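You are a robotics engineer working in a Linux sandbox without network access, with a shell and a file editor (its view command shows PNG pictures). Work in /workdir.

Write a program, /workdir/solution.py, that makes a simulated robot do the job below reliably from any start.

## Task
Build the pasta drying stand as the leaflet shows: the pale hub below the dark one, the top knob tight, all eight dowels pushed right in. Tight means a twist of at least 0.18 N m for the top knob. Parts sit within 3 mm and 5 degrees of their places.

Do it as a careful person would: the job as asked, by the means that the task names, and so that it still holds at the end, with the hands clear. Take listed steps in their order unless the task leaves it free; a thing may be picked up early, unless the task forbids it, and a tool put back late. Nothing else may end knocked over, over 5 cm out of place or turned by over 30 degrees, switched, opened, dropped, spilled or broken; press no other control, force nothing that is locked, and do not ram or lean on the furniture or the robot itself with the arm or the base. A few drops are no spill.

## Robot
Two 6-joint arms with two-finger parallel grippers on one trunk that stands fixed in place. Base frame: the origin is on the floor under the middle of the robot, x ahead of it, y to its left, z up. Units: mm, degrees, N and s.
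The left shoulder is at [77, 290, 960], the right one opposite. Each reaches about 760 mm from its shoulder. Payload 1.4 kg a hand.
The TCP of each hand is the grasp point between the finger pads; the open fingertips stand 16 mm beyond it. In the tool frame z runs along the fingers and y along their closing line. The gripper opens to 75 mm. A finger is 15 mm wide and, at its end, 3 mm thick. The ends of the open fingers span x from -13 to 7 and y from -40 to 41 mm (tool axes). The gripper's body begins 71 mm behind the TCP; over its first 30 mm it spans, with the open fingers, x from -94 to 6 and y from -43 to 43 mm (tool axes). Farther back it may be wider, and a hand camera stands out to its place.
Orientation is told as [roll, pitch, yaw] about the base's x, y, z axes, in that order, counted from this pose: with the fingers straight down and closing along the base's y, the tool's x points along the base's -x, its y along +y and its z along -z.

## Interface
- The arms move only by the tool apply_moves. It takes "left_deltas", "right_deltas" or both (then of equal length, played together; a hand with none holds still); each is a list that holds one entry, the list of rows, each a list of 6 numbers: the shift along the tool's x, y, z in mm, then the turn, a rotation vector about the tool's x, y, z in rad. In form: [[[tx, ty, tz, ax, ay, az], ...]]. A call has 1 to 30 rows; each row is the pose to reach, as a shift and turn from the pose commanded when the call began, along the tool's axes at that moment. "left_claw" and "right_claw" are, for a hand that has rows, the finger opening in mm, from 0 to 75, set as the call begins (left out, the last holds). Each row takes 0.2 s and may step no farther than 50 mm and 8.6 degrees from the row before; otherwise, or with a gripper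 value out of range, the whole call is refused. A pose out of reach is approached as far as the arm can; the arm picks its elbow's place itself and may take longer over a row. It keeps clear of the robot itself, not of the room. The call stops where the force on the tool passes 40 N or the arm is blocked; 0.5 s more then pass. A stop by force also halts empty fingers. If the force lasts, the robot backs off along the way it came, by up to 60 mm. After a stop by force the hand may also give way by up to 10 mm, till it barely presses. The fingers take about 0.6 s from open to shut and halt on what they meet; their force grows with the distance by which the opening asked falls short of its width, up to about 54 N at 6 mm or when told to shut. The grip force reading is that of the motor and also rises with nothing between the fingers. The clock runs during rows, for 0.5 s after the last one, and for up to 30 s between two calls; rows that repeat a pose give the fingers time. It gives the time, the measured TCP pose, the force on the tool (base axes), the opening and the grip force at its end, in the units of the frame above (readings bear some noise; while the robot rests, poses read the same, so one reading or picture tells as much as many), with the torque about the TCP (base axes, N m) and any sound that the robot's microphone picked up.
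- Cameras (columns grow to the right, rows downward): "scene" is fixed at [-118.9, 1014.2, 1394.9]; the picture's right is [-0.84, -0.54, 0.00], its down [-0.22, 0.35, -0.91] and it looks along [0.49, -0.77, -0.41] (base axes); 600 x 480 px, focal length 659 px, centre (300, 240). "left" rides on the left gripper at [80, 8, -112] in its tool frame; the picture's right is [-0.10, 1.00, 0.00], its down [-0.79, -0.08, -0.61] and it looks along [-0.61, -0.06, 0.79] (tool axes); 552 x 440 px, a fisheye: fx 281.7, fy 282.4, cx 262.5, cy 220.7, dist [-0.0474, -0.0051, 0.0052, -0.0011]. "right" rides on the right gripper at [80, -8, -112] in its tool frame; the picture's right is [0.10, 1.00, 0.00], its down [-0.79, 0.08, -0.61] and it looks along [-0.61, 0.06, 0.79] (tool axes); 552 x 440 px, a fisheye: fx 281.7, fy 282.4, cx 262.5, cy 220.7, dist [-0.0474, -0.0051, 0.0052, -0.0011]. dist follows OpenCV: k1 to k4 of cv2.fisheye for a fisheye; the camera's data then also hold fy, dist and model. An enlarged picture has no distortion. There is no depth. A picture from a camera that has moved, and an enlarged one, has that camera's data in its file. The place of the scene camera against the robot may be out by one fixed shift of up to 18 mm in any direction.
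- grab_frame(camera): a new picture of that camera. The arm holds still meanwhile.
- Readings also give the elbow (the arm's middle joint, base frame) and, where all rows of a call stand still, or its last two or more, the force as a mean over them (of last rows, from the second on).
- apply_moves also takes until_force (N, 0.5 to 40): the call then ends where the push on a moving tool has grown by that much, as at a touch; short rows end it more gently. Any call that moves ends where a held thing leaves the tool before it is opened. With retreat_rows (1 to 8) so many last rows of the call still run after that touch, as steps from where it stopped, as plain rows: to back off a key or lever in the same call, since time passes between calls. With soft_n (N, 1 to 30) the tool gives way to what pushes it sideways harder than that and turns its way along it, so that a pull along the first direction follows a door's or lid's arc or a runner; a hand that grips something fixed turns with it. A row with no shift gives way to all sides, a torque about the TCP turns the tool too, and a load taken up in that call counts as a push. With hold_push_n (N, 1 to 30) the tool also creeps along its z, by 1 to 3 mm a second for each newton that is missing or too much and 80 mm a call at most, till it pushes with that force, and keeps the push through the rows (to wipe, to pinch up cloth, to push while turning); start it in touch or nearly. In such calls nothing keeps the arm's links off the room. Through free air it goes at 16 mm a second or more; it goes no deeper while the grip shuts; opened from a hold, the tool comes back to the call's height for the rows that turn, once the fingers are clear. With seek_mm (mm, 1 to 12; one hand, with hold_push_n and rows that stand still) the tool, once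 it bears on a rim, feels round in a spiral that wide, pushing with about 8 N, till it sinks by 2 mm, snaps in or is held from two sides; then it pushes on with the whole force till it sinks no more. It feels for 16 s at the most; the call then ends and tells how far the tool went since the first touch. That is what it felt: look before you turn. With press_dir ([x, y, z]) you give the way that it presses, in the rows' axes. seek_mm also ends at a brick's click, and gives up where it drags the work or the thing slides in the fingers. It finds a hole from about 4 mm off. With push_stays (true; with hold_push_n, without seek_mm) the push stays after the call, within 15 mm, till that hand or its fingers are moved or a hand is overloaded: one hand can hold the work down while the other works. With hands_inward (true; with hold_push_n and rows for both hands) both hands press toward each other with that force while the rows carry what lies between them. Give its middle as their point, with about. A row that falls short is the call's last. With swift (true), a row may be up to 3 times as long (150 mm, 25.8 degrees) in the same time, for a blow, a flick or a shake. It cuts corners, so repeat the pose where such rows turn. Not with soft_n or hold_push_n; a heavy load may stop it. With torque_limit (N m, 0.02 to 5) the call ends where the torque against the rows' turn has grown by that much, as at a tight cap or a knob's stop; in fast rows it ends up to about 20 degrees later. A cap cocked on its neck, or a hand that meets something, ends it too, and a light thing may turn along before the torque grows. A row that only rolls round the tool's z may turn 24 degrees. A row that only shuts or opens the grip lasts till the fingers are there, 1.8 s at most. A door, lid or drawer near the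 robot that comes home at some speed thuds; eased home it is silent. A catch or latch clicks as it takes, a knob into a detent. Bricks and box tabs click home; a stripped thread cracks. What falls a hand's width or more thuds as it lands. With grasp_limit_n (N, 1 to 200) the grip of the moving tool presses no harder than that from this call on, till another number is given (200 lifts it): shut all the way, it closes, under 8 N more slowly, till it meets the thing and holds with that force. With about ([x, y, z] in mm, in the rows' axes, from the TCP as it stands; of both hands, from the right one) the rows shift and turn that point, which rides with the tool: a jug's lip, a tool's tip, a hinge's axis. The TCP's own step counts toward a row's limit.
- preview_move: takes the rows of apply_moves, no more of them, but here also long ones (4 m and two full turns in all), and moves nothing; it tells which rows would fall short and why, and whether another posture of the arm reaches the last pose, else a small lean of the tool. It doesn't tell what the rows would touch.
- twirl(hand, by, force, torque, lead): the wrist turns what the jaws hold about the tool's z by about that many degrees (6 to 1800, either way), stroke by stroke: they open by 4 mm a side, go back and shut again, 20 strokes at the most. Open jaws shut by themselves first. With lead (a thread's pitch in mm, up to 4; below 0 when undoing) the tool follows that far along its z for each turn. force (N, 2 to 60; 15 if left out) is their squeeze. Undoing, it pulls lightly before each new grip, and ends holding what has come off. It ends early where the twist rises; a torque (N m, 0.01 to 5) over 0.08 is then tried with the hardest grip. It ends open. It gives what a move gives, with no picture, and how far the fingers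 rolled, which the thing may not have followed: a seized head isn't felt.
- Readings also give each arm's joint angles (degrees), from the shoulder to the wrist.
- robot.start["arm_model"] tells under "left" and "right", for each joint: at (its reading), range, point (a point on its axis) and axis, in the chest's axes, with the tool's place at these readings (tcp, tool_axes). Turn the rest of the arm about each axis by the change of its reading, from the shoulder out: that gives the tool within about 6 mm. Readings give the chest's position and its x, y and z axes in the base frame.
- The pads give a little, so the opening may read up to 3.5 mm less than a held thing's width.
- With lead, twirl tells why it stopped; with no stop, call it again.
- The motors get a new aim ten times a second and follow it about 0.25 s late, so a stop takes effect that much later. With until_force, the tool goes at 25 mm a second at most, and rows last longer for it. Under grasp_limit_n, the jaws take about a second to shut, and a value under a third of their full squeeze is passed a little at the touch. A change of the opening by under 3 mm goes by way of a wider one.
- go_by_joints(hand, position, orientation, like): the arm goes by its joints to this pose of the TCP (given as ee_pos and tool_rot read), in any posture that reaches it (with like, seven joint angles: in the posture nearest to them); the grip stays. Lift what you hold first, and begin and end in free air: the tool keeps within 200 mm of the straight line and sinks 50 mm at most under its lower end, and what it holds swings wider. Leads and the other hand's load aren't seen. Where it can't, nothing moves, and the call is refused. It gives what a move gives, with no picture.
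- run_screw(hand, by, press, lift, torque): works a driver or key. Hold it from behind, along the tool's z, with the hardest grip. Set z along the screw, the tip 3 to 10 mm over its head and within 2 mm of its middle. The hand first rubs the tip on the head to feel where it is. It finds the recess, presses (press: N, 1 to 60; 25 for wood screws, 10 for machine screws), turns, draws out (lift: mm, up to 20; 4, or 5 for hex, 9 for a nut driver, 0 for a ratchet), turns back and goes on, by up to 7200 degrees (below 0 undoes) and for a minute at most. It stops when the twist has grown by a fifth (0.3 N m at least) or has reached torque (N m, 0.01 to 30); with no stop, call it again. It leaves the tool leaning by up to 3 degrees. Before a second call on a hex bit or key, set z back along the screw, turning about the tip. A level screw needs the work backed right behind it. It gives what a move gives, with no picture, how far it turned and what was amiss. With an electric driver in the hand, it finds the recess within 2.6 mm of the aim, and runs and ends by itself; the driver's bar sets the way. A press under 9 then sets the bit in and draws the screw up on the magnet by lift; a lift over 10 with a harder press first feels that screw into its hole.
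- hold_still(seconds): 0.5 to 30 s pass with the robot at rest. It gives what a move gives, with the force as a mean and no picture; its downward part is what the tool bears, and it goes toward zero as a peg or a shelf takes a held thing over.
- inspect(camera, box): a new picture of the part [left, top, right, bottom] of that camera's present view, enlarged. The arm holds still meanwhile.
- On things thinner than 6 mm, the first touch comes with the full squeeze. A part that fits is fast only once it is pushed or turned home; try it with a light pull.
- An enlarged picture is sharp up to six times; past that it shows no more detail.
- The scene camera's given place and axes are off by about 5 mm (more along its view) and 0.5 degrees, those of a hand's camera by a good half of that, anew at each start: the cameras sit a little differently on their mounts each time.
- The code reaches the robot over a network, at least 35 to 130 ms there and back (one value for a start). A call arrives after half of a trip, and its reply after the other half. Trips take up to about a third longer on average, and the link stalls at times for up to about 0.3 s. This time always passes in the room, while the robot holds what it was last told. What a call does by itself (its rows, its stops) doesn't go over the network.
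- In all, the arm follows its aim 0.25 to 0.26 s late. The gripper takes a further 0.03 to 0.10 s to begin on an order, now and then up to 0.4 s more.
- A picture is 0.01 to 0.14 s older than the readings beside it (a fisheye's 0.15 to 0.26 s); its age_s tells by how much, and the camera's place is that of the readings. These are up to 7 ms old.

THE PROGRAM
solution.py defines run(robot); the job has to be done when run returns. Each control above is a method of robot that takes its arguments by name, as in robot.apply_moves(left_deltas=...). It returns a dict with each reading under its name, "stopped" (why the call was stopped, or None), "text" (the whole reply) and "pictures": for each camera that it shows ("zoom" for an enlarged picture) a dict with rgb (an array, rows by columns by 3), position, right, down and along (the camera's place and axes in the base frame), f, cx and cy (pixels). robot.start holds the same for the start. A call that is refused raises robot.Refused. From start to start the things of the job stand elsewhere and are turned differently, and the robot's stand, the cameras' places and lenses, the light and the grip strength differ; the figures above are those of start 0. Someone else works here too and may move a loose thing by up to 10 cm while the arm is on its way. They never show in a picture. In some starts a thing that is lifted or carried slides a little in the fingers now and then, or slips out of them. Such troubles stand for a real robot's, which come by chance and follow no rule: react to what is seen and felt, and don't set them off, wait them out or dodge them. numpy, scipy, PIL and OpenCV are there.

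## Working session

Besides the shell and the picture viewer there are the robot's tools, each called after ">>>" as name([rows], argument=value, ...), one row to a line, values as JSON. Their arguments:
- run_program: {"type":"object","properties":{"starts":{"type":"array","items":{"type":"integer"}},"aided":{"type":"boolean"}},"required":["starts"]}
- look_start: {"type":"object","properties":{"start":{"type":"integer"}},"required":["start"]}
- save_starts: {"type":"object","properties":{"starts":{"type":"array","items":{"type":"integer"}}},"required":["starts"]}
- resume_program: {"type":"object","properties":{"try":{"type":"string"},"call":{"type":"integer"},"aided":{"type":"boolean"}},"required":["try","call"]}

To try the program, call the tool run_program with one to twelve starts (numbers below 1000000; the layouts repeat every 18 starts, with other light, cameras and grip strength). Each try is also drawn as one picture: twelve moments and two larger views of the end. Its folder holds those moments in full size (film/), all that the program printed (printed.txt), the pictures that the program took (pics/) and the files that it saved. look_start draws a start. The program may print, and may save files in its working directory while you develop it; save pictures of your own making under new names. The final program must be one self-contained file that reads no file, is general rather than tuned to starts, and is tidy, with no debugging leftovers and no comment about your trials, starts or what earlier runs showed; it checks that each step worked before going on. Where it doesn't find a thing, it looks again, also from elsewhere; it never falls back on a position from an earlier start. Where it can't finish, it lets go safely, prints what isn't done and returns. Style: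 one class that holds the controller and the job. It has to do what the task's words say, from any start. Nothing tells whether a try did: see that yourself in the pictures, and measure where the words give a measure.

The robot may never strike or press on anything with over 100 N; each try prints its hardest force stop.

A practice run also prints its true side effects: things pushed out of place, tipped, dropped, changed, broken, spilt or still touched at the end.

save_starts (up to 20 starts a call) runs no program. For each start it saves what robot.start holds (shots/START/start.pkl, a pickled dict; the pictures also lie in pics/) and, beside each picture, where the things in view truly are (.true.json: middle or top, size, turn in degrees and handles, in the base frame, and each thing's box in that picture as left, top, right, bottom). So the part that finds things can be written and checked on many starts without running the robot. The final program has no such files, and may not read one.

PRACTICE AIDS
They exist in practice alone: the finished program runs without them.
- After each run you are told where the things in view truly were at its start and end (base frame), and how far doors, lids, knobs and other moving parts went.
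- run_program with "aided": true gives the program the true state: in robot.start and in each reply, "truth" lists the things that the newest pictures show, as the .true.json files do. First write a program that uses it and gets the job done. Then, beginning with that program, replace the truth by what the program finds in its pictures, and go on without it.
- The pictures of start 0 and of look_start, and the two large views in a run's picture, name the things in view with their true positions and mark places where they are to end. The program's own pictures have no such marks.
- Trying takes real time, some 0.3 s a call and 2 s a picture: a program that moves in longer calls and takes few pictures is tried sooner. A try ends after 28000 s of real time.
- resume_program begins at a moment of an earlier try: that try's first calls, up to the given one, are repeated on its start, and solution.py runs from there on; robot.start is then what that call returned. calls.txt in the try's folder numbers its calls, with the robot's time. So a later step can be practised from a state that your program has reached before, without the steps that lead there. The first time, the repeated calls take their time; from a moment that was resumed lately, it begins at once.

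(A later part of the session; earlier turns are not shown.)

```bash
cd /workdir && cat src/d_sense.py
```

```text
from c_vision import *


# ---------------------------------------------------------------- the parts and their places

# How a part lies on the table: its colours and pose, the heights at which its footprint is solid, the footprint's
# symmetry about the vertical and the poses that the footprint leaves open.
Rest = namedtuple("Rest", "colours pose heights symmetry variants", defaults=[EYE[None]])
ON_SIDE, EITHER_END, BORE_TURNS = rot("y", 90), rot("x", [0, 180]), turns(15, 90)
LYING = {
    "knob": Rest(["red"], EYE, (18, 28), 1),
    "spacer": Rest(["green"], shift(z=20), (2, 38), 1, BORE_TURNS),
    "disc": Rest(["white"], shift(z=5), (2, 8), 1, BORE_TURNS),
    "dark": Rest(["dark"], shift(z=14), (2, 26), 1, BORE_TURNS),
    "block": Rest(["wood"], shift(z=15), (2, 28), 90),
    "post": Rest(["wood"], shift(-125, 0, 13) @ ON_SIDE, (8, 19), 360),
    "foot": Rest(["wood"], shift(z=15), (2, 14), 180, turns(180)),
    "cross": Rest(["wood"], shift(z=15), (16, 28), 180),
    "pale": Rest(["wood"], shift(z=14), (2, 26), 1, BORE_TURNS),
    "dowel": Rest(["wood"], shift(z=17) @ ON_SIDE, (17,), 180),
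}
FALLEN = {
    "knob": [Rest(["red"], shift(-15.5, 0, 16.9) @ ON_SIDE, (12, 22), 1, shift(z=15.5) @ rot("x", range(0, 360, 30)) @ shift(z=-15.5)),
             Rest(["red"], shift(z=31) @ rot("x", 180), (3, 13), 1)],
    "spacer": [Rest(["green"], shift(z=15.8) @ ON_SIDE, (12, 20), 180, BORE_TURNS)],
    "dark": [Rest(["dark"], shift(z=28) @ ON_SIDE, (18, 38), 180, turns(45, 90))],
    "rod": [Rest(["wood", "blue"], shift(z=7) @ ON_SIDE, (6,), 360, EITHER_END)],
    "cross": [Rest(["wood"], shift(z=37), (38, 50), 180)],
    "pale": [Rest(["wood"], shift(z=28) @ ON_SIDE, (18, 38), 180, turns(45, 90))],
    "dowel": [Rest(["wood"], shift(z=5) @ ON_SIDE, (5,), 180)],
}
NAMES = [*LYING, "rod"]
ROD_IN_BLOCK = shift(z=63)
# Where a hand stands to look over the table: x, y and z, its heading and its tilt.
OUTLOOKS = [(290, 380, 1000, 8, 5), (300, 150, 1000, -15, 5), (420, 150, 1050, -10, 22), (420, 380, 1050, 5, 22),
            (400, 30, 1030, -35, 22), (500, 260, 1000, 0, 30), (330, 500, 1000, 30, 8), (230, 260, 1000, -10, 0),
            (480, 470, 980, 25, 30), (500, 80, 1000, -25, 35), (330, -10, 1000, -45, 10), (380, 280, 1020, 0, 12)]


class GiveUp(Exception):
    """The job cannot go on."""


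class Blocked(Exception):
    """A step has met trouble, and may be tried again."""


class Senses:
    def __init__(self, robot):
        self.robot, self.belief, self.things, self.fixtures = robot, Belief(), [], [Body("trunk")]
        self.left, self.right = self.arms = Arm("left"), Arm("right")
        for arm in self.arms:
            self.belief.enlist(arm, arm.first_doubt())
            self.belief.enlist(arm.camera, spread(2.5, 0.4))
        self.blue, self.paper = np.zeros((2, len(MAP_X), len(MAP_Y)), np.uint8)
        self.moved, self.last_seen, self.sightings, self.setbacks, self.tries = False, {}, [], 0, 0
        self.table, self.site, self.mating, self.tight = None, None, None, False
        self.feeder, self.turner = self.arms
        self.read(robot.start)
        for arm in self.arms:
            arm.camera.local = inv(arm.reading) @ camera_pose(robot.start["pictures"][arm.name])

    # ------------------------------------------------------------ what is known

    def read(self, reply):
        self.reply = reply
        for arm in self.arms:
            turn = Rotation.from_euler("xyz", reply[arm.name + "_tool_rot"], degrees=True).as_matrix()
            reading = pose(turn, reply[arm.name + "_ee_pos"]) @ DOWN
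            joints, told = inverse(arm.name, reading), np.delete(reply[arm.name + "_joint angles"], 2)
            self.belief.follow(arm, reading, joints if np.abs(joints - told).max() < 1 else told)
            arm.width = reply[arm.name + "_gripper_width"]
            for finger, side in zip(arm.fingers, (1, -1)):
                finger.local = shift(y=side * arm.width / 2)
        return reply

    def other(self, arm):
        return self.right if arm is self.left else self.left

    def named(self, name):
        return [thing for thing in self.things if thing.name == name]

    def one(self, name):
        return next(iter(self.named(name)), None)

    def riders(self, body):
        """A body and the things that ride on it."""
        return [thing for thing in self.things if body in thing.chain()]

    def lacking(self, name):
        return len(self.named(name)) < (8 if name == "dowel" else 1)

    def forget(self, body):
        self.last_seen[body.name] = body.world[:3, 3]
        self.things = [thing for thing in self.things if body not in thing.chain()]
        self.fixtures = [fixture for fixture in self.fixtures if body not in fixture.chain()]

    def blockers(self):
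        return self.things + self.left.parts + self.right.parts

    @staticmethod
    def extent(*bodies):
        return np.vstack([carry(body.world, corners) for body in bodies for corners in body.shape.corners])

    def loosen_on_table(self, thing, mm, degrees, leaning=False):
        middle = shift(*self.extent(thing).mean(0))
        height, tilt = (12, 12) if leaning else (0.6 if thing.name == "dowel" else 0.1, 0.1)
        self.belief.loosen(thing, spread((mm, mm, height), (tilt, tilt, degrees)), inv(thing.world) @ middle)

    # ------------------------------------------------------------ seeing

    def steady(self):
        """Lets the arms come to rest, since a picture is older than the readings."""
        if self.moved:
            self.moved = False
            self.read(self.robot.hold_still(seconds=0.5))

    def wide_view(self, arm):
        self.steady()
        picture = self.robot.grab_frame(camera=arm.name)["pictures"][arm.name]
        arm.lens = View(picture, arm.camera)
        gains = arm.lens.white_balance()
        if gains is not None and not arm.balanced:
            arm.gains, arm.balanced = gains / gains[1], True
        return View(picture, arm.camera, arm.gains * (1.0 if gains is None else gains[1]))

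    def close_view(self, arm, points, margin=12):
        """An enlarged picture round some points, or None if they are out of sight."""
        self.steady()
        seen = carry(inv(arm.camera.world), points)
        pixels = arm.lens.project(seen)
        pixels = pixels[arm.lens.contains(pixels) & (seen[:, 2] > 10)]
        if not len(pixels):
            return None
        half = np.clip(np.ptp(pixels, axis=0).max() / 2 + margin, 40, 170)
        middle = np.clip((pixels.min(0) + pixels.max(0)) / 2, half, arm.lens.size - half)
        box = np.r_[middle - half, middle + half].astype(int).tolist()
        picture = self.robot.inspect(camera=arm.name, box=box)["pictures"]["zoom"]
        return View(picture, arm.camera, arm.gains)

    def track(self, views, bodies):
        """Fits bodies to the views, leaving out what is not where it should be. Gives the bodies met and missed."""
        for view in views:
            self.belief.unsettle(view.camera.parent, 0.03)
        blockers, saved, self.sightings = self.blockers(), self.belief.save(), []
        shown = [(v, b) for v in views for b in bodies if (v.edges(b, blockers, 100)[4] == 0).sum() > 8]
        pairs = shown
        while pairs:
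            self.belief.align(pairs, blockers)
            self.sightings = self.belief.fit(pairs, blockers, (5, 3.5, 2.2, 1.4, 1))
            marks = {(s.view, s.body): s.mark() for s in self.sightings}
            worst = min(marks.values(), default=0)
            pairs = [pair for pair, mark in marks.items() if mark > min(worst + 0.2, 0.44)]
            if worst > 0.44:
                break
            self.belief.load(saved)
        met = {body for _, body in pairs}
        self.note("track", views, met, {body for _, body in shown} - met)
        return met, {body for _, body in shown} - met

    def sideways_doubt(self, body, arm):
        middle = carry(inv(arm.camera.world), self.extent(body).mean(0))
        return self.belief.doubt(body, arm.camera, inv(body.world) @ arm.camera.world @ shift(*middle))[:2].max()

    def observe(self, arms, points, main, others=()):
        """Looks closely at the bodies round some points, after a wide view if the main ones are in doubt."""
        for arm in arms:
            if max(self.sideways_doubt(body, arm) for body in main) > 2:
                self.track([self.wide_view(arm)], self.things)
        views = [view for arm in arms if (view := self.close_view(arm, points))]
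        return self.track(views, list(dict.fromkeys([*main, *others])))[0]

    # ------------------------------------------------------------ finding things

    def look_around(self, arm, names=()):
        """Takes a wide view, brings the things in it up to date and searches it for the named ones."""
        view = self.wide_view(arm)
        missed = self.track([view], self.things)[1]
        if "rod" in names and self.lacking("rod"):
            missed |= set(self.named("block"))
        for thing in [thing for thing in self.things if thing in missed and thing.parent is None]:
            if thing.name == "block" or len(self.riders(thing)) == 1:
                self.question(arm, view, thing)
            elif any(view.bare(self.one(name), self.blockers()) for name in BARS):
                self.search_stand(view)
        self.discover(arm, view, names)
        return view

    def search_stand(self, view):
        """Tries the stand, which has been pushed out of place, at every turn."""
        foot, saved, results = self.one("foot"), self.belief.save(), []
        for turn in range(-180, 180, 15):
            self.belief.reset(foot, None, foot.local @ rot("z", turn), spread((45, 45, 0.1), (0.1, 0.1, 5)))
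            if self.track([view], self.riders(foot))[0] >= set(map(self.one, BARS)):
                points = sum(s.met().sum() * s.share() for s in self.sightings)
                results.append((points * (1 - abs(turn) / 3000), self.belief.save()))
            self.belief.load(saved)
        self.belief.load(max(results, key=lambda result: result[0], default=(0, saved))[1])
        self.note("stand searched", np.array([result[0] for result in results]).round(), foot.world[:2, 3])

    def question(self, arm, view, thing):
        """Searches anew for a thing that was missed; it stays as it was unless it is found or plainly gone."""
        known, count, bare = (self.things, self.fixtures), len(self.named(thing.name)), view.bare(thing, self.blockers())
        self.forget(thing)
        self.discover(arm, view, [thing.name])
        self.note("question", thing.name, thing.world[:2, 3], "bare", bare, "found", len(self.named(thing.name)) >= count)
        if not bare and len(self.named(thing.name)) < count:
            self.things, self.fixtures = known

    def discover(self, arm, view, names):
        """Searches a view for parts that are not known yet."""
        for name in [name for name in NAMES if name in names]:
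            rests = [LYING[name]] if name in LYING else []
            rests += FALLEN.get(name, []) if self.setbacks else []
            tried, found = np.zeros(self.blue.shape, np.float32), True
            while found and rests and self.lacking(name):
                taken = sum((view.shadow(thing, np.mean(rests[0].heights)) for thing in self.things), tried)
                hidden, found = cv2.dilate(taken, np.ones((3, 3))) > 0, False
                spots = sorted(((*spot, rest) for rest in rests for spot in view.spot(SHAPES[name], rest, hidden)),
                               key=lambda spot: -spot[0])
                while spots and self.lacking(name):
                    middles = [self.extent(Body(name, place)).mean(0)[:2] for _, place, _ in spots]
                    alike = np.linalg.norm(middles - middles[0], axis=1) < 25
                    tried += footprint(SHAPES[name], spots[0][1])
                    places = [place @ rest.variants for _, place, rest in itertools.compress(spots, alike)]
                    found |= self.identify(arm, view, name, np.vstack(places))
                    spots = list(itertools.compress(spots, ~alike))

    def promising(self, arm, view, group):
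        """Whether a wide view shows all of a place, and in it the colours of the bodies guessed there."""
        body, corners, eye = group[0], self.extent(*group), arm.camera.world[:3, 3]
        covered = np.any([part.shape.hides(carry(back := inv(part.world), corners), carry(back, eye), 3) for part in arm.parts], 0)
        if not view.contains(view.pixels(corners), 5).all() or covered.mean() > 0.1 or view.on_table(body, self.blockers()) < 0.2:
            return False
        if body.name in ("pale", "block", "dark"):
            top = np.c_[polygon(15, 12) + body.world[:2, 3], np.full(12, self.extent(body)[:, 2].max())]
            if (np.median(view.sample(view.pixels(top)[:, None])[..., 1]) < 72) != (body.name == "dark"):
                return False
        for rod in group[1:]:
            handle = view.pixels(carry(rod.world, np.transpose(grid(range(-15, 16, 5), range(-15, 16, 5), 50))))
            return likeness(view.sample(handle[:, None]), INDEX["blue"]).max() > 0.3
        return True

    def guess(self, name, place):
        """A body at a place, and the lifting rod in it if it is the rod's block."""
        body = Body(name, place)
        return [body, Body("rod", ROD_IN_BLOCK, body)] if name == "block" and self.lacking("rod") else [body]

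    def identify(self, arm, view, name, places):
        """Tries which part, in which of some poses, best explains the picture, and adds it if one does."""
        if not self.promising(arm, view, group := self.guess(name, places[0])):
            return False
        view, saved, results = self.close_view(arm, self.extent(*group)), self.belief.save(), []
        for leaning, rival, place in itertools.product(range(1 + bool(self.setbacks)), BARS if name in BARS else [name], places):
            body, *rods = group = self.guess(rival, place)
            self.belief.enlist(body, np.zeros(6))
            self.loosen_on_table(body, 30, 10, leaning)
            for rod in rods:
                self.belief.enlist(rod, spread(0.5, 1.5))
            blockers = self.blockers() + group
            seen = self.belief.fit([(view, b) for b in group], blockers, (9, 7, 5, 3, 2, 1.3))
            if len(seen) == len(group):
                alone = view.on_table(body, blockers) > 0.35 and seen[0].count > 0.65 * len(view.edges(body, [])[0])
                good = alone and seen[0].weakest(seen[0].kind == 0) > 0.5 and min(s.share() for s in seen) > 0.65
                good &= -4 < self.extent(body)[:, 2].min() - TABLE < 35
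                results.append((seen[0].share() + 0.5 * seen[0].share(2) - 0.07 * leaning, good, group, self.belief.save(), seen))
            self.belief.load(saved)
        if not results:
            return False
        _, good, group, fitted, self.sightings = max(results, key=lambda result: result[0])
        self.note("identify", name, places[0, :2, 3].round(), group[0].name, good, np.sort([r[0] for r in results])[::-1][:3], view)
        if not good or not self.lacking(group[0].name):
            return False
        self.belief.load(fitted)
        self.things, self.last_seen[group[0].name] = self.things + group, places[0, :3, 3]
        if name == "dowel" and abs(group[0].world[2, 3] - TABLE - 17) < 2:
            self.fixtures = self.fixtures + [Body("rails", parent=group[0])]
        return True

    def chart(self, view):
        """Notes where a view shows the table, and where paper."""
        rgb, inside = view.from_above(TABLE)
        self.blue |= cv2.morphologyEx((inside & (likeness(rgb, INDEX["table"]) > 0.5)).astype(np.uint8),
                                      cv2.MORPH_OPEN, np.ones((7, 7)))
        self.paper |= inside & (likeness(rgb, INDEX["white"]) > 0.3)

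    def finish_chart(self):
        """Works out the table's outline, and sets up what stands on it as paper, the leaflet, as an obstacle."""
        _, labels, stats, _ = cv2.connectedComponentsWithStats(self.blue)
        outline = cv2.convexHull(cv2.findNonZero((labels == stats[1:, 4].argmax() + 1).astype(np.uint8)))
        cells = outline[:, 0, ::-1] * CELL + [MAP_X[0], MAP_Y[0]]
        self.table = Shape("table").solid(cells, -1000, 1000)
        paper = self.paper & ~self.blue & cv2.fillConvexPoly(np.zeros_like(self.blue), outline, 1)
        paper = cv2.morphologyEx(cv2.dilate(paper, np.ones((5, 5))), cv2.MORPH_OPEN, np.ones((29, 29)))
        for contour in cv2.findContours(paper, cv2.RETR_EXTERNAL, cv2.CHAIN_APPROX_SIMPLE)[0]:
            self.fixtures.append(leaflet := Body("leaflet"))
            leaflet.shape = Shape("white").solid(contour[:, 0, ::-1] * CELL + [MAP_X[0], MAP_Y[0]], TABLE, TABLE + 320)

    def note(self, *words):
        pass
```

```bash
cd /workdir && cat src/e_move.py
```

```text
from d_sense import *

FRICTION = np.array([0.27, 1.05, 0.35, 0.4, 0.5, 0.38])
SCATTER = np.array([0.1, 0.22, 0.22, 0.12, 0.12, 0.1])
SAG = np.array([0, 0.15, 0.1, 0, 0, 0])
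STIFFNESS = np.array([80.0, 80.0, 80.0, 10.0, 10.0, 10.0])
WEIGHTS = {"foot": 2.0, "cross": 2.0, "post": 0.9, "pale": 0.4, "dark": 0.4}
LEVERS = np.array([8.0, 8.0, 7.0, 4.5, 3.5, 2.0])
LINK_BALLS = {1: [[0, 0, z, 50] for z in (200, 264)],
              2: [[x, 0, 60, 46] for x in (50, 115, 180, 245)],
              3: [[40, 0, 30, 46], [74, 0, 45, 42]]}
UP = np.array([0.0, 0.0, 1.0])


class Motion(Senses):

    # ------------------------------------------------------------ room

    def load(self, arm):
        """Balls, in the tool's axes, that fill what rides in a hand."""
        return [np.c_[carry(inv(arm.world) @ thing.world, thing.shape.balls[:, :3]), thing.shape.balls[:, 3]]
                for thing in self.riders(arm)]

    def balls(self, arm, q, width, load=()):
        """Centres and radii of balls that fill an arm at each of the joint angles q."""
        hand = np.vstack([SHAPES["finger+"].balls + [0, width / 2, 0, 0], SHAPES["finger-"].balls - [0, width / 2, 0, 0],
                          SHAPES["palm"].balls + [0, 0, 0, 3], *load])
        frames = links(arm.name, q)
        groups = [(arm.true_pose(q), hand)] + [(frames[i], np.array(balls)) for i, balls in LINK_BALLS.items()]
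        return (np.concatenate([carry(frame, balls[:, :3]) for frame, balls in groups], -2),
                np.concatenate([balls[:, 3] for _, balls in groups]))

    def clearance(self, arm, q, width, load=(), ignore=(), floor=TABLE, other_at=None):
        """How far (up to 40 mm) an arm keeps from the table, the things and the other arm at each of q."""
        centres, radii = self.balls(arm, q, width, load)
        gaps = np.minimum(centres[..., 2] - np.where(radii < 8, floor, TABLE) - radii, 40.0)
        radii = np.broadcast_to(radii, gaps.shape)
        low, high = centres - radii[..., None] - 40, centres + radii[..., None] + 40
        for thing in self.things + self.fixtures:
            if thing not in ignore and arm not in thing.chain():
                corners = self.extent(thing)
                near = ((high > corners.min(0)) & (low < corners.max(0))).all(-1)
                if near.any():
                    distance = thing.shape.distance(carry(inv(thing.world), centres[near]))
                    gaps[near] = np.minimum(gaps[near], distance - radii[near])
        other = self.other(arm)
        if other not in ignore:
            points, sizes = self.balls(other, other.joints if other_at is None else other_at, other.width)
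            points, sizes = points.reshape(-1, 3), np.resize(sizes, points.size // 3)
            near = ((high > points.min(0) - 65) & (low < points.max(0) + 65)).all(-1)
            distance = (cdist(centres[near], points) - sizes).min(-1, initial=99.0)
            gaps[near] = np.minimum(gaps[near], distance - radii[near] - 14)
        return gaps.min(-1)

    def route(self, arm, goal, margin):
        """Joint angles from the present ones to the goal between which the arm and its load pass freely, or None."""
        ends, load, random = np.array([arm.joints, goal]), self.load(arm), np.random.default_rng(self.setbacks)
        at_ends = self.clearance(arm, ends, arm.width, load)

        def free(a, b):
            q = np.linspace(a, b, int(np.abs(b - a) @ LEVERS / 12) + 2)
            gone = np.maximum(np.linalg.norm((q[:, None] - ends) * LEVERS, axis=-1) - 1000 / margin, 0)
            needed = np.minimum((at_ends - 1.5 + 0.15 * gone).min(1), margin)
            return all((self.clearance(arm, q[i::4], arm.width, load) >= needed[i::4]).all() for i in range(min(len(q), 4)))

        if free(*ends):
            return ends
        around = np.vstack([ends, ends.mean(0), arm.rest])[random.integers(4, size=500)]
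        raised = shift(*random.normal([0, 0, 60], 60, (250, 3)).T) @ forward(arm.name, around[:250])
        up, back = grid((0, 40, 90), (0, 40, 90))
        backed = shift(z=up[1:]) @ forward(arm.name, ends[:, None]) @ shift(z=-back[1:])
        vias = np.vstack([inverse(arm.name, np.vstack([*backed, raised])), arm.rest,
                          around[250:] + random.normal(0, 1, (250, 6)) * 130 / LEVERS])
        vias = vias[leeway(vias) > 2]
        nodes = np.vstack([ends, vias[self.clearance(arm, vias, arm.width, load) > margin + 3]])
        length, passed = cdist(nodes * LEVERS, nodes * LEVERS), set()
        cost = length + 120
        for _ in range(500):
            total, before = dijkstra(cost, indices=1, return_predecessors=True)
            if np.isinf(total[0]):
                break
            path = [0]
            while path[-1] != 1:
                path.append(before[path[-1]])
            for a, b in set(itertools.pairwise(path)) - passed:
                if not free(nodes[a], nodes[b]):
                    alike = np.exp(-np.square(length[[a, b]] / (0.4 * length[a, b])))  # ways like it may be blocked too
                    cost += (np.outer(*alike) + np.outer(*alike[::-1])) * 0.2 * length
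                    cost[a, b] = cost[b, a] = np.inf
                    break
                passed.add((a, b))
            else:
                return nodes[path]
        return None

    # ------------------------------------------------------------ moving

    def aims(self, arm, q, force=np.zeros(3), at=np.zeros(3)):
        """What to command so that the soft joints stand at q, bear their load and push with a force at a tool point."""
        frames = links(arm.name, q)
        axes, origins = joint_axes(arm.name, frames), np.stack([f[..., :3, 3] for f in frames[:6]], -2)
        pushes = [(at, force)]
        if arm.held:
            pushes.append((carry(arm.held.local, arm.held.shape.balls[:, :3].mean(0)), WEIGHTS.get(arm.held.name, 0.15) * UP))
        torque = sum(dot(np.cross(carry(frames[-1], point)[..., None, :] - origins, push[..., None, :]), axes)
                     for point, push in pushes)
        return q - SAG + np.degrees(torque / 1000 / STIFFNESS)

    def play(self, arm, aims, claw=None, partner=None, **options):
        """Sends the motors through joint angles, a row for each; `partner` holds those of the other arm."""
        arms, aims = ([arm], [aims]) if partner is None else ([arm, self.other(arm)], [aims, partner])
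        aims = np.stack([np.vstack([a.command, rows]) for a, rows in zip(arms, aims)], 1)
        aims = np.clip(aims, JOINT_LOW + 0.3, JOINT_HIGH - 0.3)
        poses = np.stack([forward(a.name, aims[:, i]) for i, a in enumerate(arms)], 1)
        mm, degrees = apart(poses[:-1], poses[1:])
        splits = np.maximum(mm / 47, degrees / 8.2).max(1).astype(int) + 1
        aims = np.vstack([np.linspace(a, b, n + 1)[1:] for a, b, n in zip(aims, aims[1:], splits)])
        if claw is not None:
            options[arm.name + "_claw"], arm.gripping = float(claw), claw == 0
        for rows in np.array_split(aims, (len(aims) + 29) // 30):
            deltas = {a.name + "_deltas": [twist(inv(forward(a.name, a.command)) @ forward(a.name, rows[:, i])).tolist()]
                      for i, a in enumerate(arms)}
            reply = self.read(self.robot.apply_moves(**deltas, **options))
            self.moved = True
            for i, a in enumerate(arms):
                a.command = a.joints if reply["stopped"] else rows[-1, i]
            self.note("play", arm, len(rows), options)
            if reply["stopped"] or "out of reach" in reply["text"]:
                self.left.in_step = self.right.in_step = False
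                raise Blocked(reply["stopped"] or "out of reach")

    def fall_in_step(self, arm):
        """Makes the commanded pose known again."""
        if not arm.in_step:
            q = np.clip(self.aims(arm, arm.joints), JOINT_LOW + 1.5, JOINT_HIGH - 1.5)
            aim = forward(arm.name, q)
            turn = Rotation.from_matrix((aim @ DOWN)[:3, :3]).as_euler("xyz", degrees=True)
            self.read(self.robot.go_by_joints(hand=arm.name, position=aim[:3, 3].tolist(), orientation=turn.tolist()))
            arm.command, arm.in_step = q, True

    @staticmethod
    def paced(arm, q, pace):
        """Joint angles along a fine path, with steps up to `pace` mm and a gentle start and end."""
        poses = forward(arm.name, q)
        mm, degrees = apart(poses[:-1], poses[1:])
        gone = np.r_[0, np.cumsum(np.max([mm, 5.5 * degrees, 4 * np.abs(np.diff(q, axis=0)).max(1)], 0) + 1e-6)]
        for count in itertools.count(1):
            steps = np.minimum(np.minimum(np.arange(1, count + 1), np.arange(count, 0, -1)) * 12.0, pace)
            if steps.sum() >= gone[-1]:
                at = np.cumsum(steps) / steps.sum() * gone[-1]
                return np.transpose([np.interp(at, gone, joint) for joint in q.T])

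    def reach(self, arm, tools):
        q = arm.joints_for(tools)
        if (leeway(q) < 0.3).any():
            raise Blocked("out of reach")
        return q

    def try_travel(self, arm, goal, claw=None):
        """Takes an arm through free air to joint angles, and tells whether there was a way."""
        self.fall_in_step(arm)
        for margin, pace in ((22, 42), (11, 24)):
            if np.isfinite(goal).all() and (route := self.route(arm, goal, margin)) is not None:
                path = [self.paced(arm, np.linspace(a, b, 40), pace) for a, b in itertools.pairwise(route)]
                self.play(arm, self.aims(arm, np.vstack(path)), claw)
                return True
        return False

    def travel(self, arm, goal, claw=None):
        if not self.try_travel(arm, goal, claw):
            arm.dead_ends += 1
            raise Blocked("no free way")

    def park(self, arm):
        """Takes an empty arm out of the way."""
        places = np.array([arm.outlook(270, y, 990, 0, 10) for y in (380, 450, 520)])
        goal = places[self.clearance(arm, places, arm.width).round().argmax()]
        if np.abs(goal - arm.joints).max() > 3:
            self.travel(arm, goal)

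    def follow(self, arm, tools, pace=20, force=np.zeros(3), **options):
        """Takes the tool along a fine path, the motors leading by what friction takes; the fingers go first."""
        q = self.paced(arm, self.reach(arm, tools), pace)
        lead = np.clip(np.diff(np.vstack([arm.joints, q]), axis=0) / 0.15, -1, 1) * FRICTION * 0.9
        aims = self.aims(arm, q, force)
        wait = [arm.command] * (2 if "claw" in options else 0)
        self.play(arm, np.vstack([*wait, aims + lead, aims[-1] + lead[-1] / 2]), **options)

    def slide(self, arm, tool, pace=20, **options):
        self.follow(arm, between(arm.world, tool, np.linspace(0, 1, 21)), pace, **options)

    def withdraw(self, arm, distance=40.0):
        """Takes an open hand off what it held, by the way that leaves it most room."""
        up, tilt, back = grid((0, 0.5, 1), (0, -10, 10), (1, 0.6, 0.25, 0))
        goals = shift(z=up * distance) @ arm.world @ rot("y", tilt) @ shift(z=-back * distance)
        q = arm.joints_for(between(arm.world, goals[:, None], np.linspace(0.2, 1, 5)))
        reached = np.flatnonzero((leeway(q) > 0.5).all(1))
        if len(reached):
            gaps = np.minimum(self.clearance(arm, q[reached], arm.width), [4, 6, 8, 12, 16])
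            merit = gaps.sum(1) + 3 * gaps.min(1) - (up + np.abs(tilt) / 10 - back)[reached]
            self.slide(arm, goals[reached[merit.argmax()]], 25)

    def settle(self, arm, tool, at=EYE, within=1.0, rounds=3):
        """Brings a frame on the tool to where it is at a pose close by, with the joints that are worth moving."""
        for _ in range(rounds):
            off = twist(inv(arm.world @ at) @ tool @ at) / spread(1, 0.6)
            if np.linalg.norm(off) < within:
                return
            slopes = adjoint(inv(at)) @ joint_slopes(arm.name, arm.joints) / spread(1, 0.6)[:, None]
            chosen = np.transpose(grid(*[(0, 1)] * 6))[:, None] * slopes
            steps = np.linalg.pinv(chosen) @ off
            step = steps[(np.square(steps @ slopes.T - off).sum(1) + np.square(chosen * SCATTER).sum((1, 2))).argmin()]
            way, goal = np.sign(step.round(3)), arm.joints + step
            if not way.any():
                return
            lead = (way > 0).astype(int), np.arange(6)
            self.play(arm, self.aims(arm, goal) + way * FRICTION * arm.drag[lead] * np.array([[1], [1], [0]]))
            arm.drag[lead] = np.clip(arm.drag[lead] + 0.6 * way * (goal - arm.joints) / FRICTION, 0.2, 1.8)

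    def press(self, arm, tools, forces, at, shake=1.4, partner=None):
        """Leads the tool through poses while it pushes with forces at a tool point, shaking its joints free."""
        aims = self.aims(arm, self.reach(arm, tools), forces, at)
        beat = np.r_[0.6, (-1.0) ** np.arange(1, len(aims) - 1), 0][:, None]
        self.play(arm, aims + shake * beat * FRICTION * [1, 1, -1, -1, 1, 1], partner=partner)

    def relax(self, arm):
        """Takes all push off an arm where it stands."""
        self.play(arm, np.linspace(arm.command, self.aims(arm, arm.joints), 3)[1:])

    def grip(self, arm, width, force=200):
        self.play(arm, [arm.command], width, grasp_limit_n=force)
```

```bash
cd /workdir && cat src/f_plan.py
```

```text
from e_move import *


def grips(middle, tilts, best_tilt, depths=(6,), headings=range(0, 360, 15), places=(0,), best_place=0, rolls=(0,), rise=0):
    """Tool poses in a part's axes round the middle of the pinch, and how little each is liked."""
    tilt, depth, heading, place, roll = grid(tilts, depths, headings, places, rolls)
    tools = middle @ shift(z=rise * np.abs(roll)) @ rot("x", roll) @ rot("z", heading) @ shift(place) @ pointing(0, tilt)
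    return tools @ shift(z=-depth), (np.abs(np.abs(place) - best_place) / 30 + np.abs(tilt - best_tilt) / 20
                                     + (depth - depths[0]) / 5 + np.abs(roll) * (0.02 + rise / 3))


LENGTHWISE, ROLLS = (0, 180), range(-20, 21, 10)
TILTS = (*range(15, 46, 5), *range(60, 136, 15), 0, *range(-135, -44, 15))
BAR_GRIPS = grips(shift(z=1), (-15, 0, 15, 30, 40, 50), 0, (5,), LENGTHWISE,
                  [side * place for side in (1, -1) for place in (36, 48, 62, 80, 100, 118)], 36, ROLLS, 0.4)
FOOT_HOLDS = grips(shift(z=1), range(-10, 51, 10), 0, (5,), LENGTHWISE, [*range(40, 125, 12), *range(-40, -125, -12)])[0]
GRIPS = {
    "foot": BAR_GRIPS,
    "cross": BAR_GRIPS,
    "post": grips(shift(z=80) @ inv(ON_SIDE) @ shift(z=1), (*range(-30, 1, 5), 15, 30, 45), -15, (5,), LENGTHWISE,
                  range(-25, 66, 10), 15, ROLLS, 0.3),
    "rod": grips(shift(z=50), TILTS, 15, (4, 11)),
    "pale": grips(shift(z=1), TILTS, 35, headings=range(0, 360, 45)),
    "dark": grips(shift(z=1), TILTS, 30, headings=range(0, 360, 45)),
    "spacer": grips(EYE, TILTS, 30, (4,)),
    "disc": grips(shift(z=2.5), TILTS, 30, (13,)),
    "knob": grips(shift(z=23), TILTS, 40, (6, 11)),
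    "dowel": grips(inv(ON_SIDE), (0, 16, 24, 32, 40), 32, (7, 10, 14), LENGTHWISE, (-12, 0, -36, 36), 12, range(-40, 41, 5)),
}
WIDTHS = {"foot": 44, "cross": 44, "post": 26, "rod": 16, "pale": 56, "dark": 56, "spacer": 31.5, "disc": 47, "knob": 34,
          "dowel": 10}
FINGERTIPS = np.transpose(grid((-3, 6.4), (-1, 1), 16))
HOVER = 45.0
Choice = namedtuple("Choice", "cost arm grip index", defaults=[np.inf, None, None, None])

# Where each part goes: the part that takes it, its possible poses there, where it enters and how far it slides in.
SEATS = {
    "cross": ("foot", rot("z", 90) @ turns(180), shift(z=15), 30.0),
    "post": ("foot", shift(z=15) @ turns(90), shift(z=15), 28.5),
    "rod": ("foot", shift(105, 0, 60.3) @ turns(15), shift(105, 0, 15), 24.7),
    "pale": ("post", shift(z=174) @ turns(90), shift(z=265), 105.0),
    "spacer": ("post", shift(z=208) @ turns(90), shift(z=265), 77.0),
    "dark": ("post", shift(z=242) @ turns(90), shift(z=265), 37.0),
    "disc": ("post", shift(z=261) @ turns(90), shift(z=265), 9.0),
    "knob": ("post", shift(z=266) @ turns(15), shift(z=279.5), 13.5),
}
# The hand's body meets the post's top before the pale hub is down, so the hub slides the rest by itself.
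LET_GO_HEIGHT = {"pale": 35.0}
HOLES = {hub: rot("z", phase) @ turns(90) @ shift(28) @ rot("y", 90) for hub, phase in (("pale", 45), ("dark", 0))}
HOLE_DEPTH = 17.8
HOLD_HEADING = 8.0
FIRST_TURN = 45.0  # by which the knob is turned as it is set on its stud


class Planner(Motion):

    # ------------------------------------------------------------ choosing grips and poses

    def opening(self, thing):
        """How wide the fingers stand to take a thing; narrower after trouble, for the sake of tight places."""
        return min(WIDTHS[thing.name] + 22 - 4 * np.clip(self.tries - 1, 0, 3), 75)

    def rate(self, arm, tools, width, ignore, least=1.0, sway=0.0):
        """A cost for each row of tool poses; infinite if one of them is out of reach or touches something.

        `sway` is how far the hand may stray toward the robot."""
        q = arm.joints_for(tools)
        room, cost = leeway(q).min(-1), np.full(tools.shape[:-3], np.inf)
        ok = (room > 2.5) & (carry(tools, FINGERTIPS * [1, width / 2 + 2, 1])[..., 2].min((-1, -2)) > TABLE - 0.5)
        if ok.any():
            gap = self.clearance(arm, q[ok], width, ignore=ignore, floor=TABLE - 8).min(-1)
            camera = SHAPES["trunk"].distance(carry(tools[ok], CAMERA_BALL[:3])).min(-1) - CAMERA_BALL[3]
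            gap = np.minimum(gap, camera - sway)
            cost[ok] = np.where(gap > least, 6 / room[ok] + 4 / np.maximum(gap, 0.5), np.inf)
        return cost

    def picks(self, arm, thing):
        """The best grips by which an arm can lift a thing, with their costs."""
        if arm.held is thing:
            return inv(thing.local)[None], np.zeros(1)
        tools, cost = GRIPS[thing.name]
        lifted = shift(z=np.array([0, 20, HOVER])) @ (thing.world @ tools)[:, None]
        cost = cost + self.rate(arm, lifted, self.opening(thing), (thing, self.other(arm)))
        best = np.argsort(cost)[:min(np.isfinite(cost).sum(), 100)]
        return tools[best], cost[best]

    def transfers(self, thing, ways, liking=0.0):
        """The choices, best first, for taking a thing through one of some rows of poses. The last stands for none."""
        choices = []
        for arm in [arm for arm in self.arms if arm.held is thing] or self.arms:
            tools, cost = self.picks(arm, thing)
            if len(tools) and len(ways):
                cost = cost[:, None] + 3 * arm.dead_ends + max(SIDE[arm.name] * thing.world[1, 3] - 100, 0) / 80 + liking
                cost = cost + self.rate(arm, ways @ tools[:, None, None], WIDTHS[thing.name] + 14, (thing, self.other(arm)), sway=12)
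                choices += [Choice(cost[i, j], arm, tools[i], j) for j, i in enumerate(cost.argmin(0)) if cost[i, j] < np.inf]
        return sorted(choices, key=lambda choice: choice.cost) + [Choice()]

    def fitting(self, thing):
        """The best choice for taking a part into its seat."""
        host, seats, _, depth = SEATS[thing.name]
        ways = shift(z=np.array([LET_GO_HEIGHT.get(thing.name, 0), depth, depth + 35]))
        if thing.name == "knob":
            ways = ways @ rot("z", [-FIRST_TURN, 0, 0])
        if thing.name == "post":  # the hand has to back off it
            ways = np.vstack([ways, [shift(-45, 0, 15)]])
        return self.transfers(thing, self.one(host).world @ seats[:, None] @ ways)[0]

    def settings_down(self, thing, places, liking=0.0):
        """The choices, best first, for taking a thing to one of some places on the table."""
        return self.transfers(thing, shift(z=np.array([0, HOVER])) @ places[:, None], liking)

    def room(self, shape, places, bodies):
        """How far a shape keeps from each of some bodies at each of some places."""
        centres, radii = carry(places, shape.balls[:, :3]), shape.balls[:, 3]
        return np.array([(body.shape.distance(carry(inv(body.world), centres)) - radii).min(-1) for body in bodies])

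    def loose_things(self, *but):
        return [thing for thing in self.things if thing.parent is None and thing.name not in ("block", "dowel", *but)]

    def standing_things(self):
        """What must not be moved."""
        return self.fixtures + [thing for thing in self.things if thing.chain()[-1].name in ("block", "dowel")]

    def choose_site(self):
        """A pose for the foot bar at which both arms can work on the stand and turn it round."""
        foot, loose = self.one("foot"), self.loose_things("foot")
        x, y, yaw = grid(np.arange(280, 521, 15), np.arange(-210, 211, 15), np.arange(0, 180, 15))
        sites = np.vstack([foot.world[None], shift(x, y, TABLE + 15) @ rot("z", yaw)])
        middle = sites[:, :3, 3]
        near, far = (np.linalg.norm((middle - arm.root[:3, 3])[:, :2], axis=1) for arm in (self.turner, self.feeder))
        free = np.min([body.shape.distance(carry(inv(body.world), middle)) for body in self.standing_things()], 0)
        inside = -self.table.distance(middle)
        ok = (near < 515) & (far < 580) & (free > 140) & (inside > 95)
        cost = (np.abs(near - 395) / 60) ** 2 + (np.abs(far - 450) / 90) ** 2 + np.maximum(175 - free, 0) / 15
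        cost += np.maximum(135 - inside, 0) / 20 + 0.6 * (np.arange(len(sites)) > 0)
        sites, cost = sites[ok], cost[ok]
        across = self.room(SHAPES["cross"], sites @ rot("z", 90), loose)
        across[loose.index(self.one("cross"))] = 99
        gaps = np.minimum(self.room(SHAPES["foot"], sites, loose), across)
        cost += np.where(gaps < 16, 3.5, np.maximum(45 - gaps, 0) / 25).sum(0)
        best = np.inf, None
        for i in np.argsort(cost)[:12]:
            in_way = [thing for thing, gap in zip(loose, gaps[:, i]) if gap < 16]
            for site in sites[i] @ turns(180):
                if cost[i] < best[0] - 0.5:
                    best = min(best, (cost[i] + self.rehearse(site, in_way), site), key=lambda choice: choice[0])
        self.note("site", best[0], best[1] if best[1] is None else twist(best[1])[[0, 1, 5]] / spread(1, 1)[[0, 1, 5]])
        if best[1] is None:
            raise GiveUp("there is no room for the stand")
        return best[1]

    def rehearse(self, site, gone):
        """How much more than usual the first steps would cost with the foot bar at a site and some things gone."""
        saved, things, foot = self.belief.save(), self.things, self.one("foot")
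        self.things = [thing for thing in things if thing not in gone or thing.name in ("cross", "post")]
        costs = [0 if apart(foot.world, site)[1] < 1 > apart(foot.world, site)[0] else self.settings_down(foot, site[None])[0].cost]
        foot.local = site
        for name, (host, seats, _, _) in SEATS.items():
            thing = next(thing for thing in things if thing.name == name)
            if host == "foot":
                costs.append(0 if thing in gone else self.fitting(thing).cost)
            self.things = list({*self.things, thing})
            thing.parent, thing.local = self.one(host), seats[0]
        if leeway(q := self.turner.joints_for(self.knob_hold(self.turner))) > 0:
            self.belief.follow(self.turner, forward(self.turner.name, q), q)
        for turn in (-8, 8):
            foot.local = site @ rot("z", turn)
            costs.append(self.foot_hold(self.feeder, 8)[0])
        self.belief.load(saved)
        self.things = things
        return np.clip(np.array(costs) - 2, 0, [4, 3, 4, 20, 5, 5]).sum()

    def spare_places(self, thing):
        """Free places of all kinds on the table, off the stand's site and within easy reach, and how little each is liked."""
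        others = [body for body in self.things + self.fixtures if body is not thing]
        others += [Body("foot", self.site), Body("cross", self.site @ rot("z", 90))]
        x, y = grid(np.arange(270, 561, 20), np.arange(-480, 481, 20))
        reach = np.min([np.hypot(x - arm.root[0, 3], y - arm.root[1, 3]) for arm in self.arms], 0)
        rests = [LYING[thing.name]] if thing.name in LYING else []
        if thing.name != "cross" and thing.name in FALLEN and (not rests or thing.world[2, 2] < 0.7):
            rests = rests + FALLEN[thing.name][:1]
        found = []
        for rest, yaw in itertools.product(rests, turns(30)):
            places = shift(x, y, TABLE) @ yaw @ rest.pose
            if abs(rest.pose[2, 2]) < 0.5:  # on its side, it is to lie rolled as it does now
                places = places @ rot("z", 90 * round(np.arctan2(thing.world[2, 1], -thing.world[2, 0]) / np.pi * 2))
            mm, degrees = apart(thing.world, places)
            gap = np.minimum(self.room(thing.shape, places, others).min(0),
                             10 - self.table.distance(carry(places, thing.shape.balls[:, :3])).max(-1))
            cost = np.abs(reach - 380) / 80 + mm / 250 + degrees / 200 + np.where(gap > 22, np.maximum(60 - gap, 0) / 15, np.inf)
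            for band in np.array_split(np.argsort(y, kind="stable"), 4):
                best = band[cost[band].argmin()]
                found += [(places[best], cost[best])] if cost[best] < np.inf else []
        if not found:
            raise Blocked(f"there is no room for the {thing.name}")
        return map(np.array, zip(*found))

    def handy_places(self, thing, use):
        """Spare places for a thing, liked the better the less `use` says that it costs to take it on from there."""
        (places, liking), saved = self.spare_places(thing), self.belief.save()
        useful = np.full(len(places), np.inf)
        for choice in self.settings_down(thing, places, liking)[:-1][:24]:
            thing.parent, thing.local, self.left.held, self.right.held = None, places[choice.index], None, None
            useful[choice.index] = min(use(thing), 12)
            self.belief.load(saved)
        return places, liking + useful

    def lookouts(self, arm, points, shun, other_at):
        """Joint angles, best first, from which an arm sees points well, if possible not along the direction `shun`."""
        target = points.mean(0)
        yaw, tilt, roll, side, back = grid(range(-135, 136, 15), range(0, 91, 15), (-30, 0, 30), (0, 30), (110, 150, 210))
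        q = inverse(arm.name, shift(*target) @ pointing(yaw, tilt, roll) @ shift(-side - 15, 0, -back))
        q = q[leeway(q) > 6]
        q = q[self.clearance(arm, q, 75) > 28]
        q = q[self.clearance(arm, q, 75, ignore=self.things, other_at=other_at) > 24]
        eyes = carry(arm.true_pose(q), arm.camera.local[:3, 3])
        cost = np.linalg.norm(eyes - target, axis=1) / 100 + np.abs(q - arm.joints) @ LEVERS / 1500
        cost += np.abs(angle(eyes - target, UP) - 55) / 30 + 3 * np.abs(unit(eyes - target) @ unit(shun))
        for body in self.blockers():
            if arm not in body.chain() and len(eyes):
                back = inv(body.world)
                for point in carry(back, points):
                    cost += 4 / len(points) * body.shape.hides(carry(back, eyes), point)
        return q[np.argsort(cost)]

    def foot_hold(self, arm, least):
        """The cost, bar and grip by which an arm best holds the stand's foot."""
        bars = [self.one("foot"), self.one("cross")]
        tools = np.vstack([bar.world @ FOOT_HOLDS for bar in bars])
        cost = self.rate(arm, tools[:, None] @ shift(z=np.array([0, -20, -45])), 68, bars, least)
        bar, grip = divmod(cost.argmin(), len(FOOT_HOLDS))
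        return cost.min(), bars[bar], FOOT_HOLDS[grip]

    def round_knob(self, arm, headings, tilt):
        """Tool poses that pinch the knob on the stand, at headings counted from the way from the arm's shoulder."""
        x, y, z = self.one("knob").world[:3, 3]
        ahead = np.degrees(np.arctan2(y - arm.root[1, 3], x - arm.root[0, 3]))
        return shift(x, y, z + 23) @ pointing(ahead + np.asarray(headings, float), tilt) @ shift(z=-6)

    def knob_stroke(self, arm):
        """The tilt, and the first and the last heading, of the widest clockwise stroke that an arm has on the knob."""
        headings, strokes = np.arange(0, 51, 5), []
        for tilt in self.knob_tilt(arm) + np.array([2, 8, -4]):
            tools = self.round_knob(arm, np.array([headings, -headings]), tilt)[..., None, :, :]
            free = np.isfinite(self.rate(arm, tools, 50, self.riders(self.one("post"))))
            free &= leeway(arm.joints_for(tools))[..., 0] > 4
            first, last = 5 * (free.cumprod(1).sum(1) - 1)
            strokes.append((tilt, first, -last))
        tilt, first, last = max(strokes, key=lambda stroke: stroke[1] - stroke[2])
        if first - last < 20:
            raise Blocked("no room to turn the knob")
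        return tilt, first, last

    def dowel_seat(self, arm, hub, tool, turn=0.0):
        """The cost, mouth and seat of the hub's empty hole that suits a grip best, were the stand turned by an angle."""
        taken = [dowel.local[:3, 3] for dowel in self.named("dowel") if dowel.parent is hub]
        mouths = np.array([mouth for mouth in HOLES[hub.name] if all(angle(mouth[:3, 3], at) > 45 for at in taken)])
        hole, roll = grid(range(len(mouths)), np.arange(0, 360, 10))
        seats, flip = mouths[hole] @ shift(z=80 - HOLE_DEPTH) @ rot("z", roll), rot("x", 180 * (tool[2, 2] > 0))
        tools = hub.world @ rot("z", turn) @ seats[:, None] @ shift(z=np.array([0, 20, 48])) @ flip @ tool
        holder = self.other(arm)
        cost = self.rate(arm, tools, 20, [holder, *self.named("dowel")] if turn else [holder, arm.held], 4)
        cost += np.abs(np.degrees(np.arcsin(tools[:, 0, 2, 1]))) / 60 + 9 * (tools[:, 0, 2, 2] > 0)
        ok = np.isfinite(cost)
        if ok.any():
            gap = self.clearance(arm, arm.joints_for(tools[ok, 0]), 20, ignore=self.things, other_at=holder.joints_for(self.knob_hold(holder)))
            cost[ok] += np.where(gap > 14, (40 - gap) / 30, np.inf)
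        best = cost.argmin()
        return cost[best], mouths[hole[best]], seats[best] @ flip

    def knob_tilt(self, arm):
        """The farther off the stand, the more the hand leans to reach its top."""
        return np.interp(np.hypot(*(self.one("foot").world - arm.root)[:2, 3]), (450, 560), (36, 58))

    def knob_hold(self, arm):
        """The tool pose in which an arm holds the stand steady by its knob."""
        return self.round_knob(arm, HOLD_HEADING * SIDE[arm.name], self.knob_tilt(arm))
```

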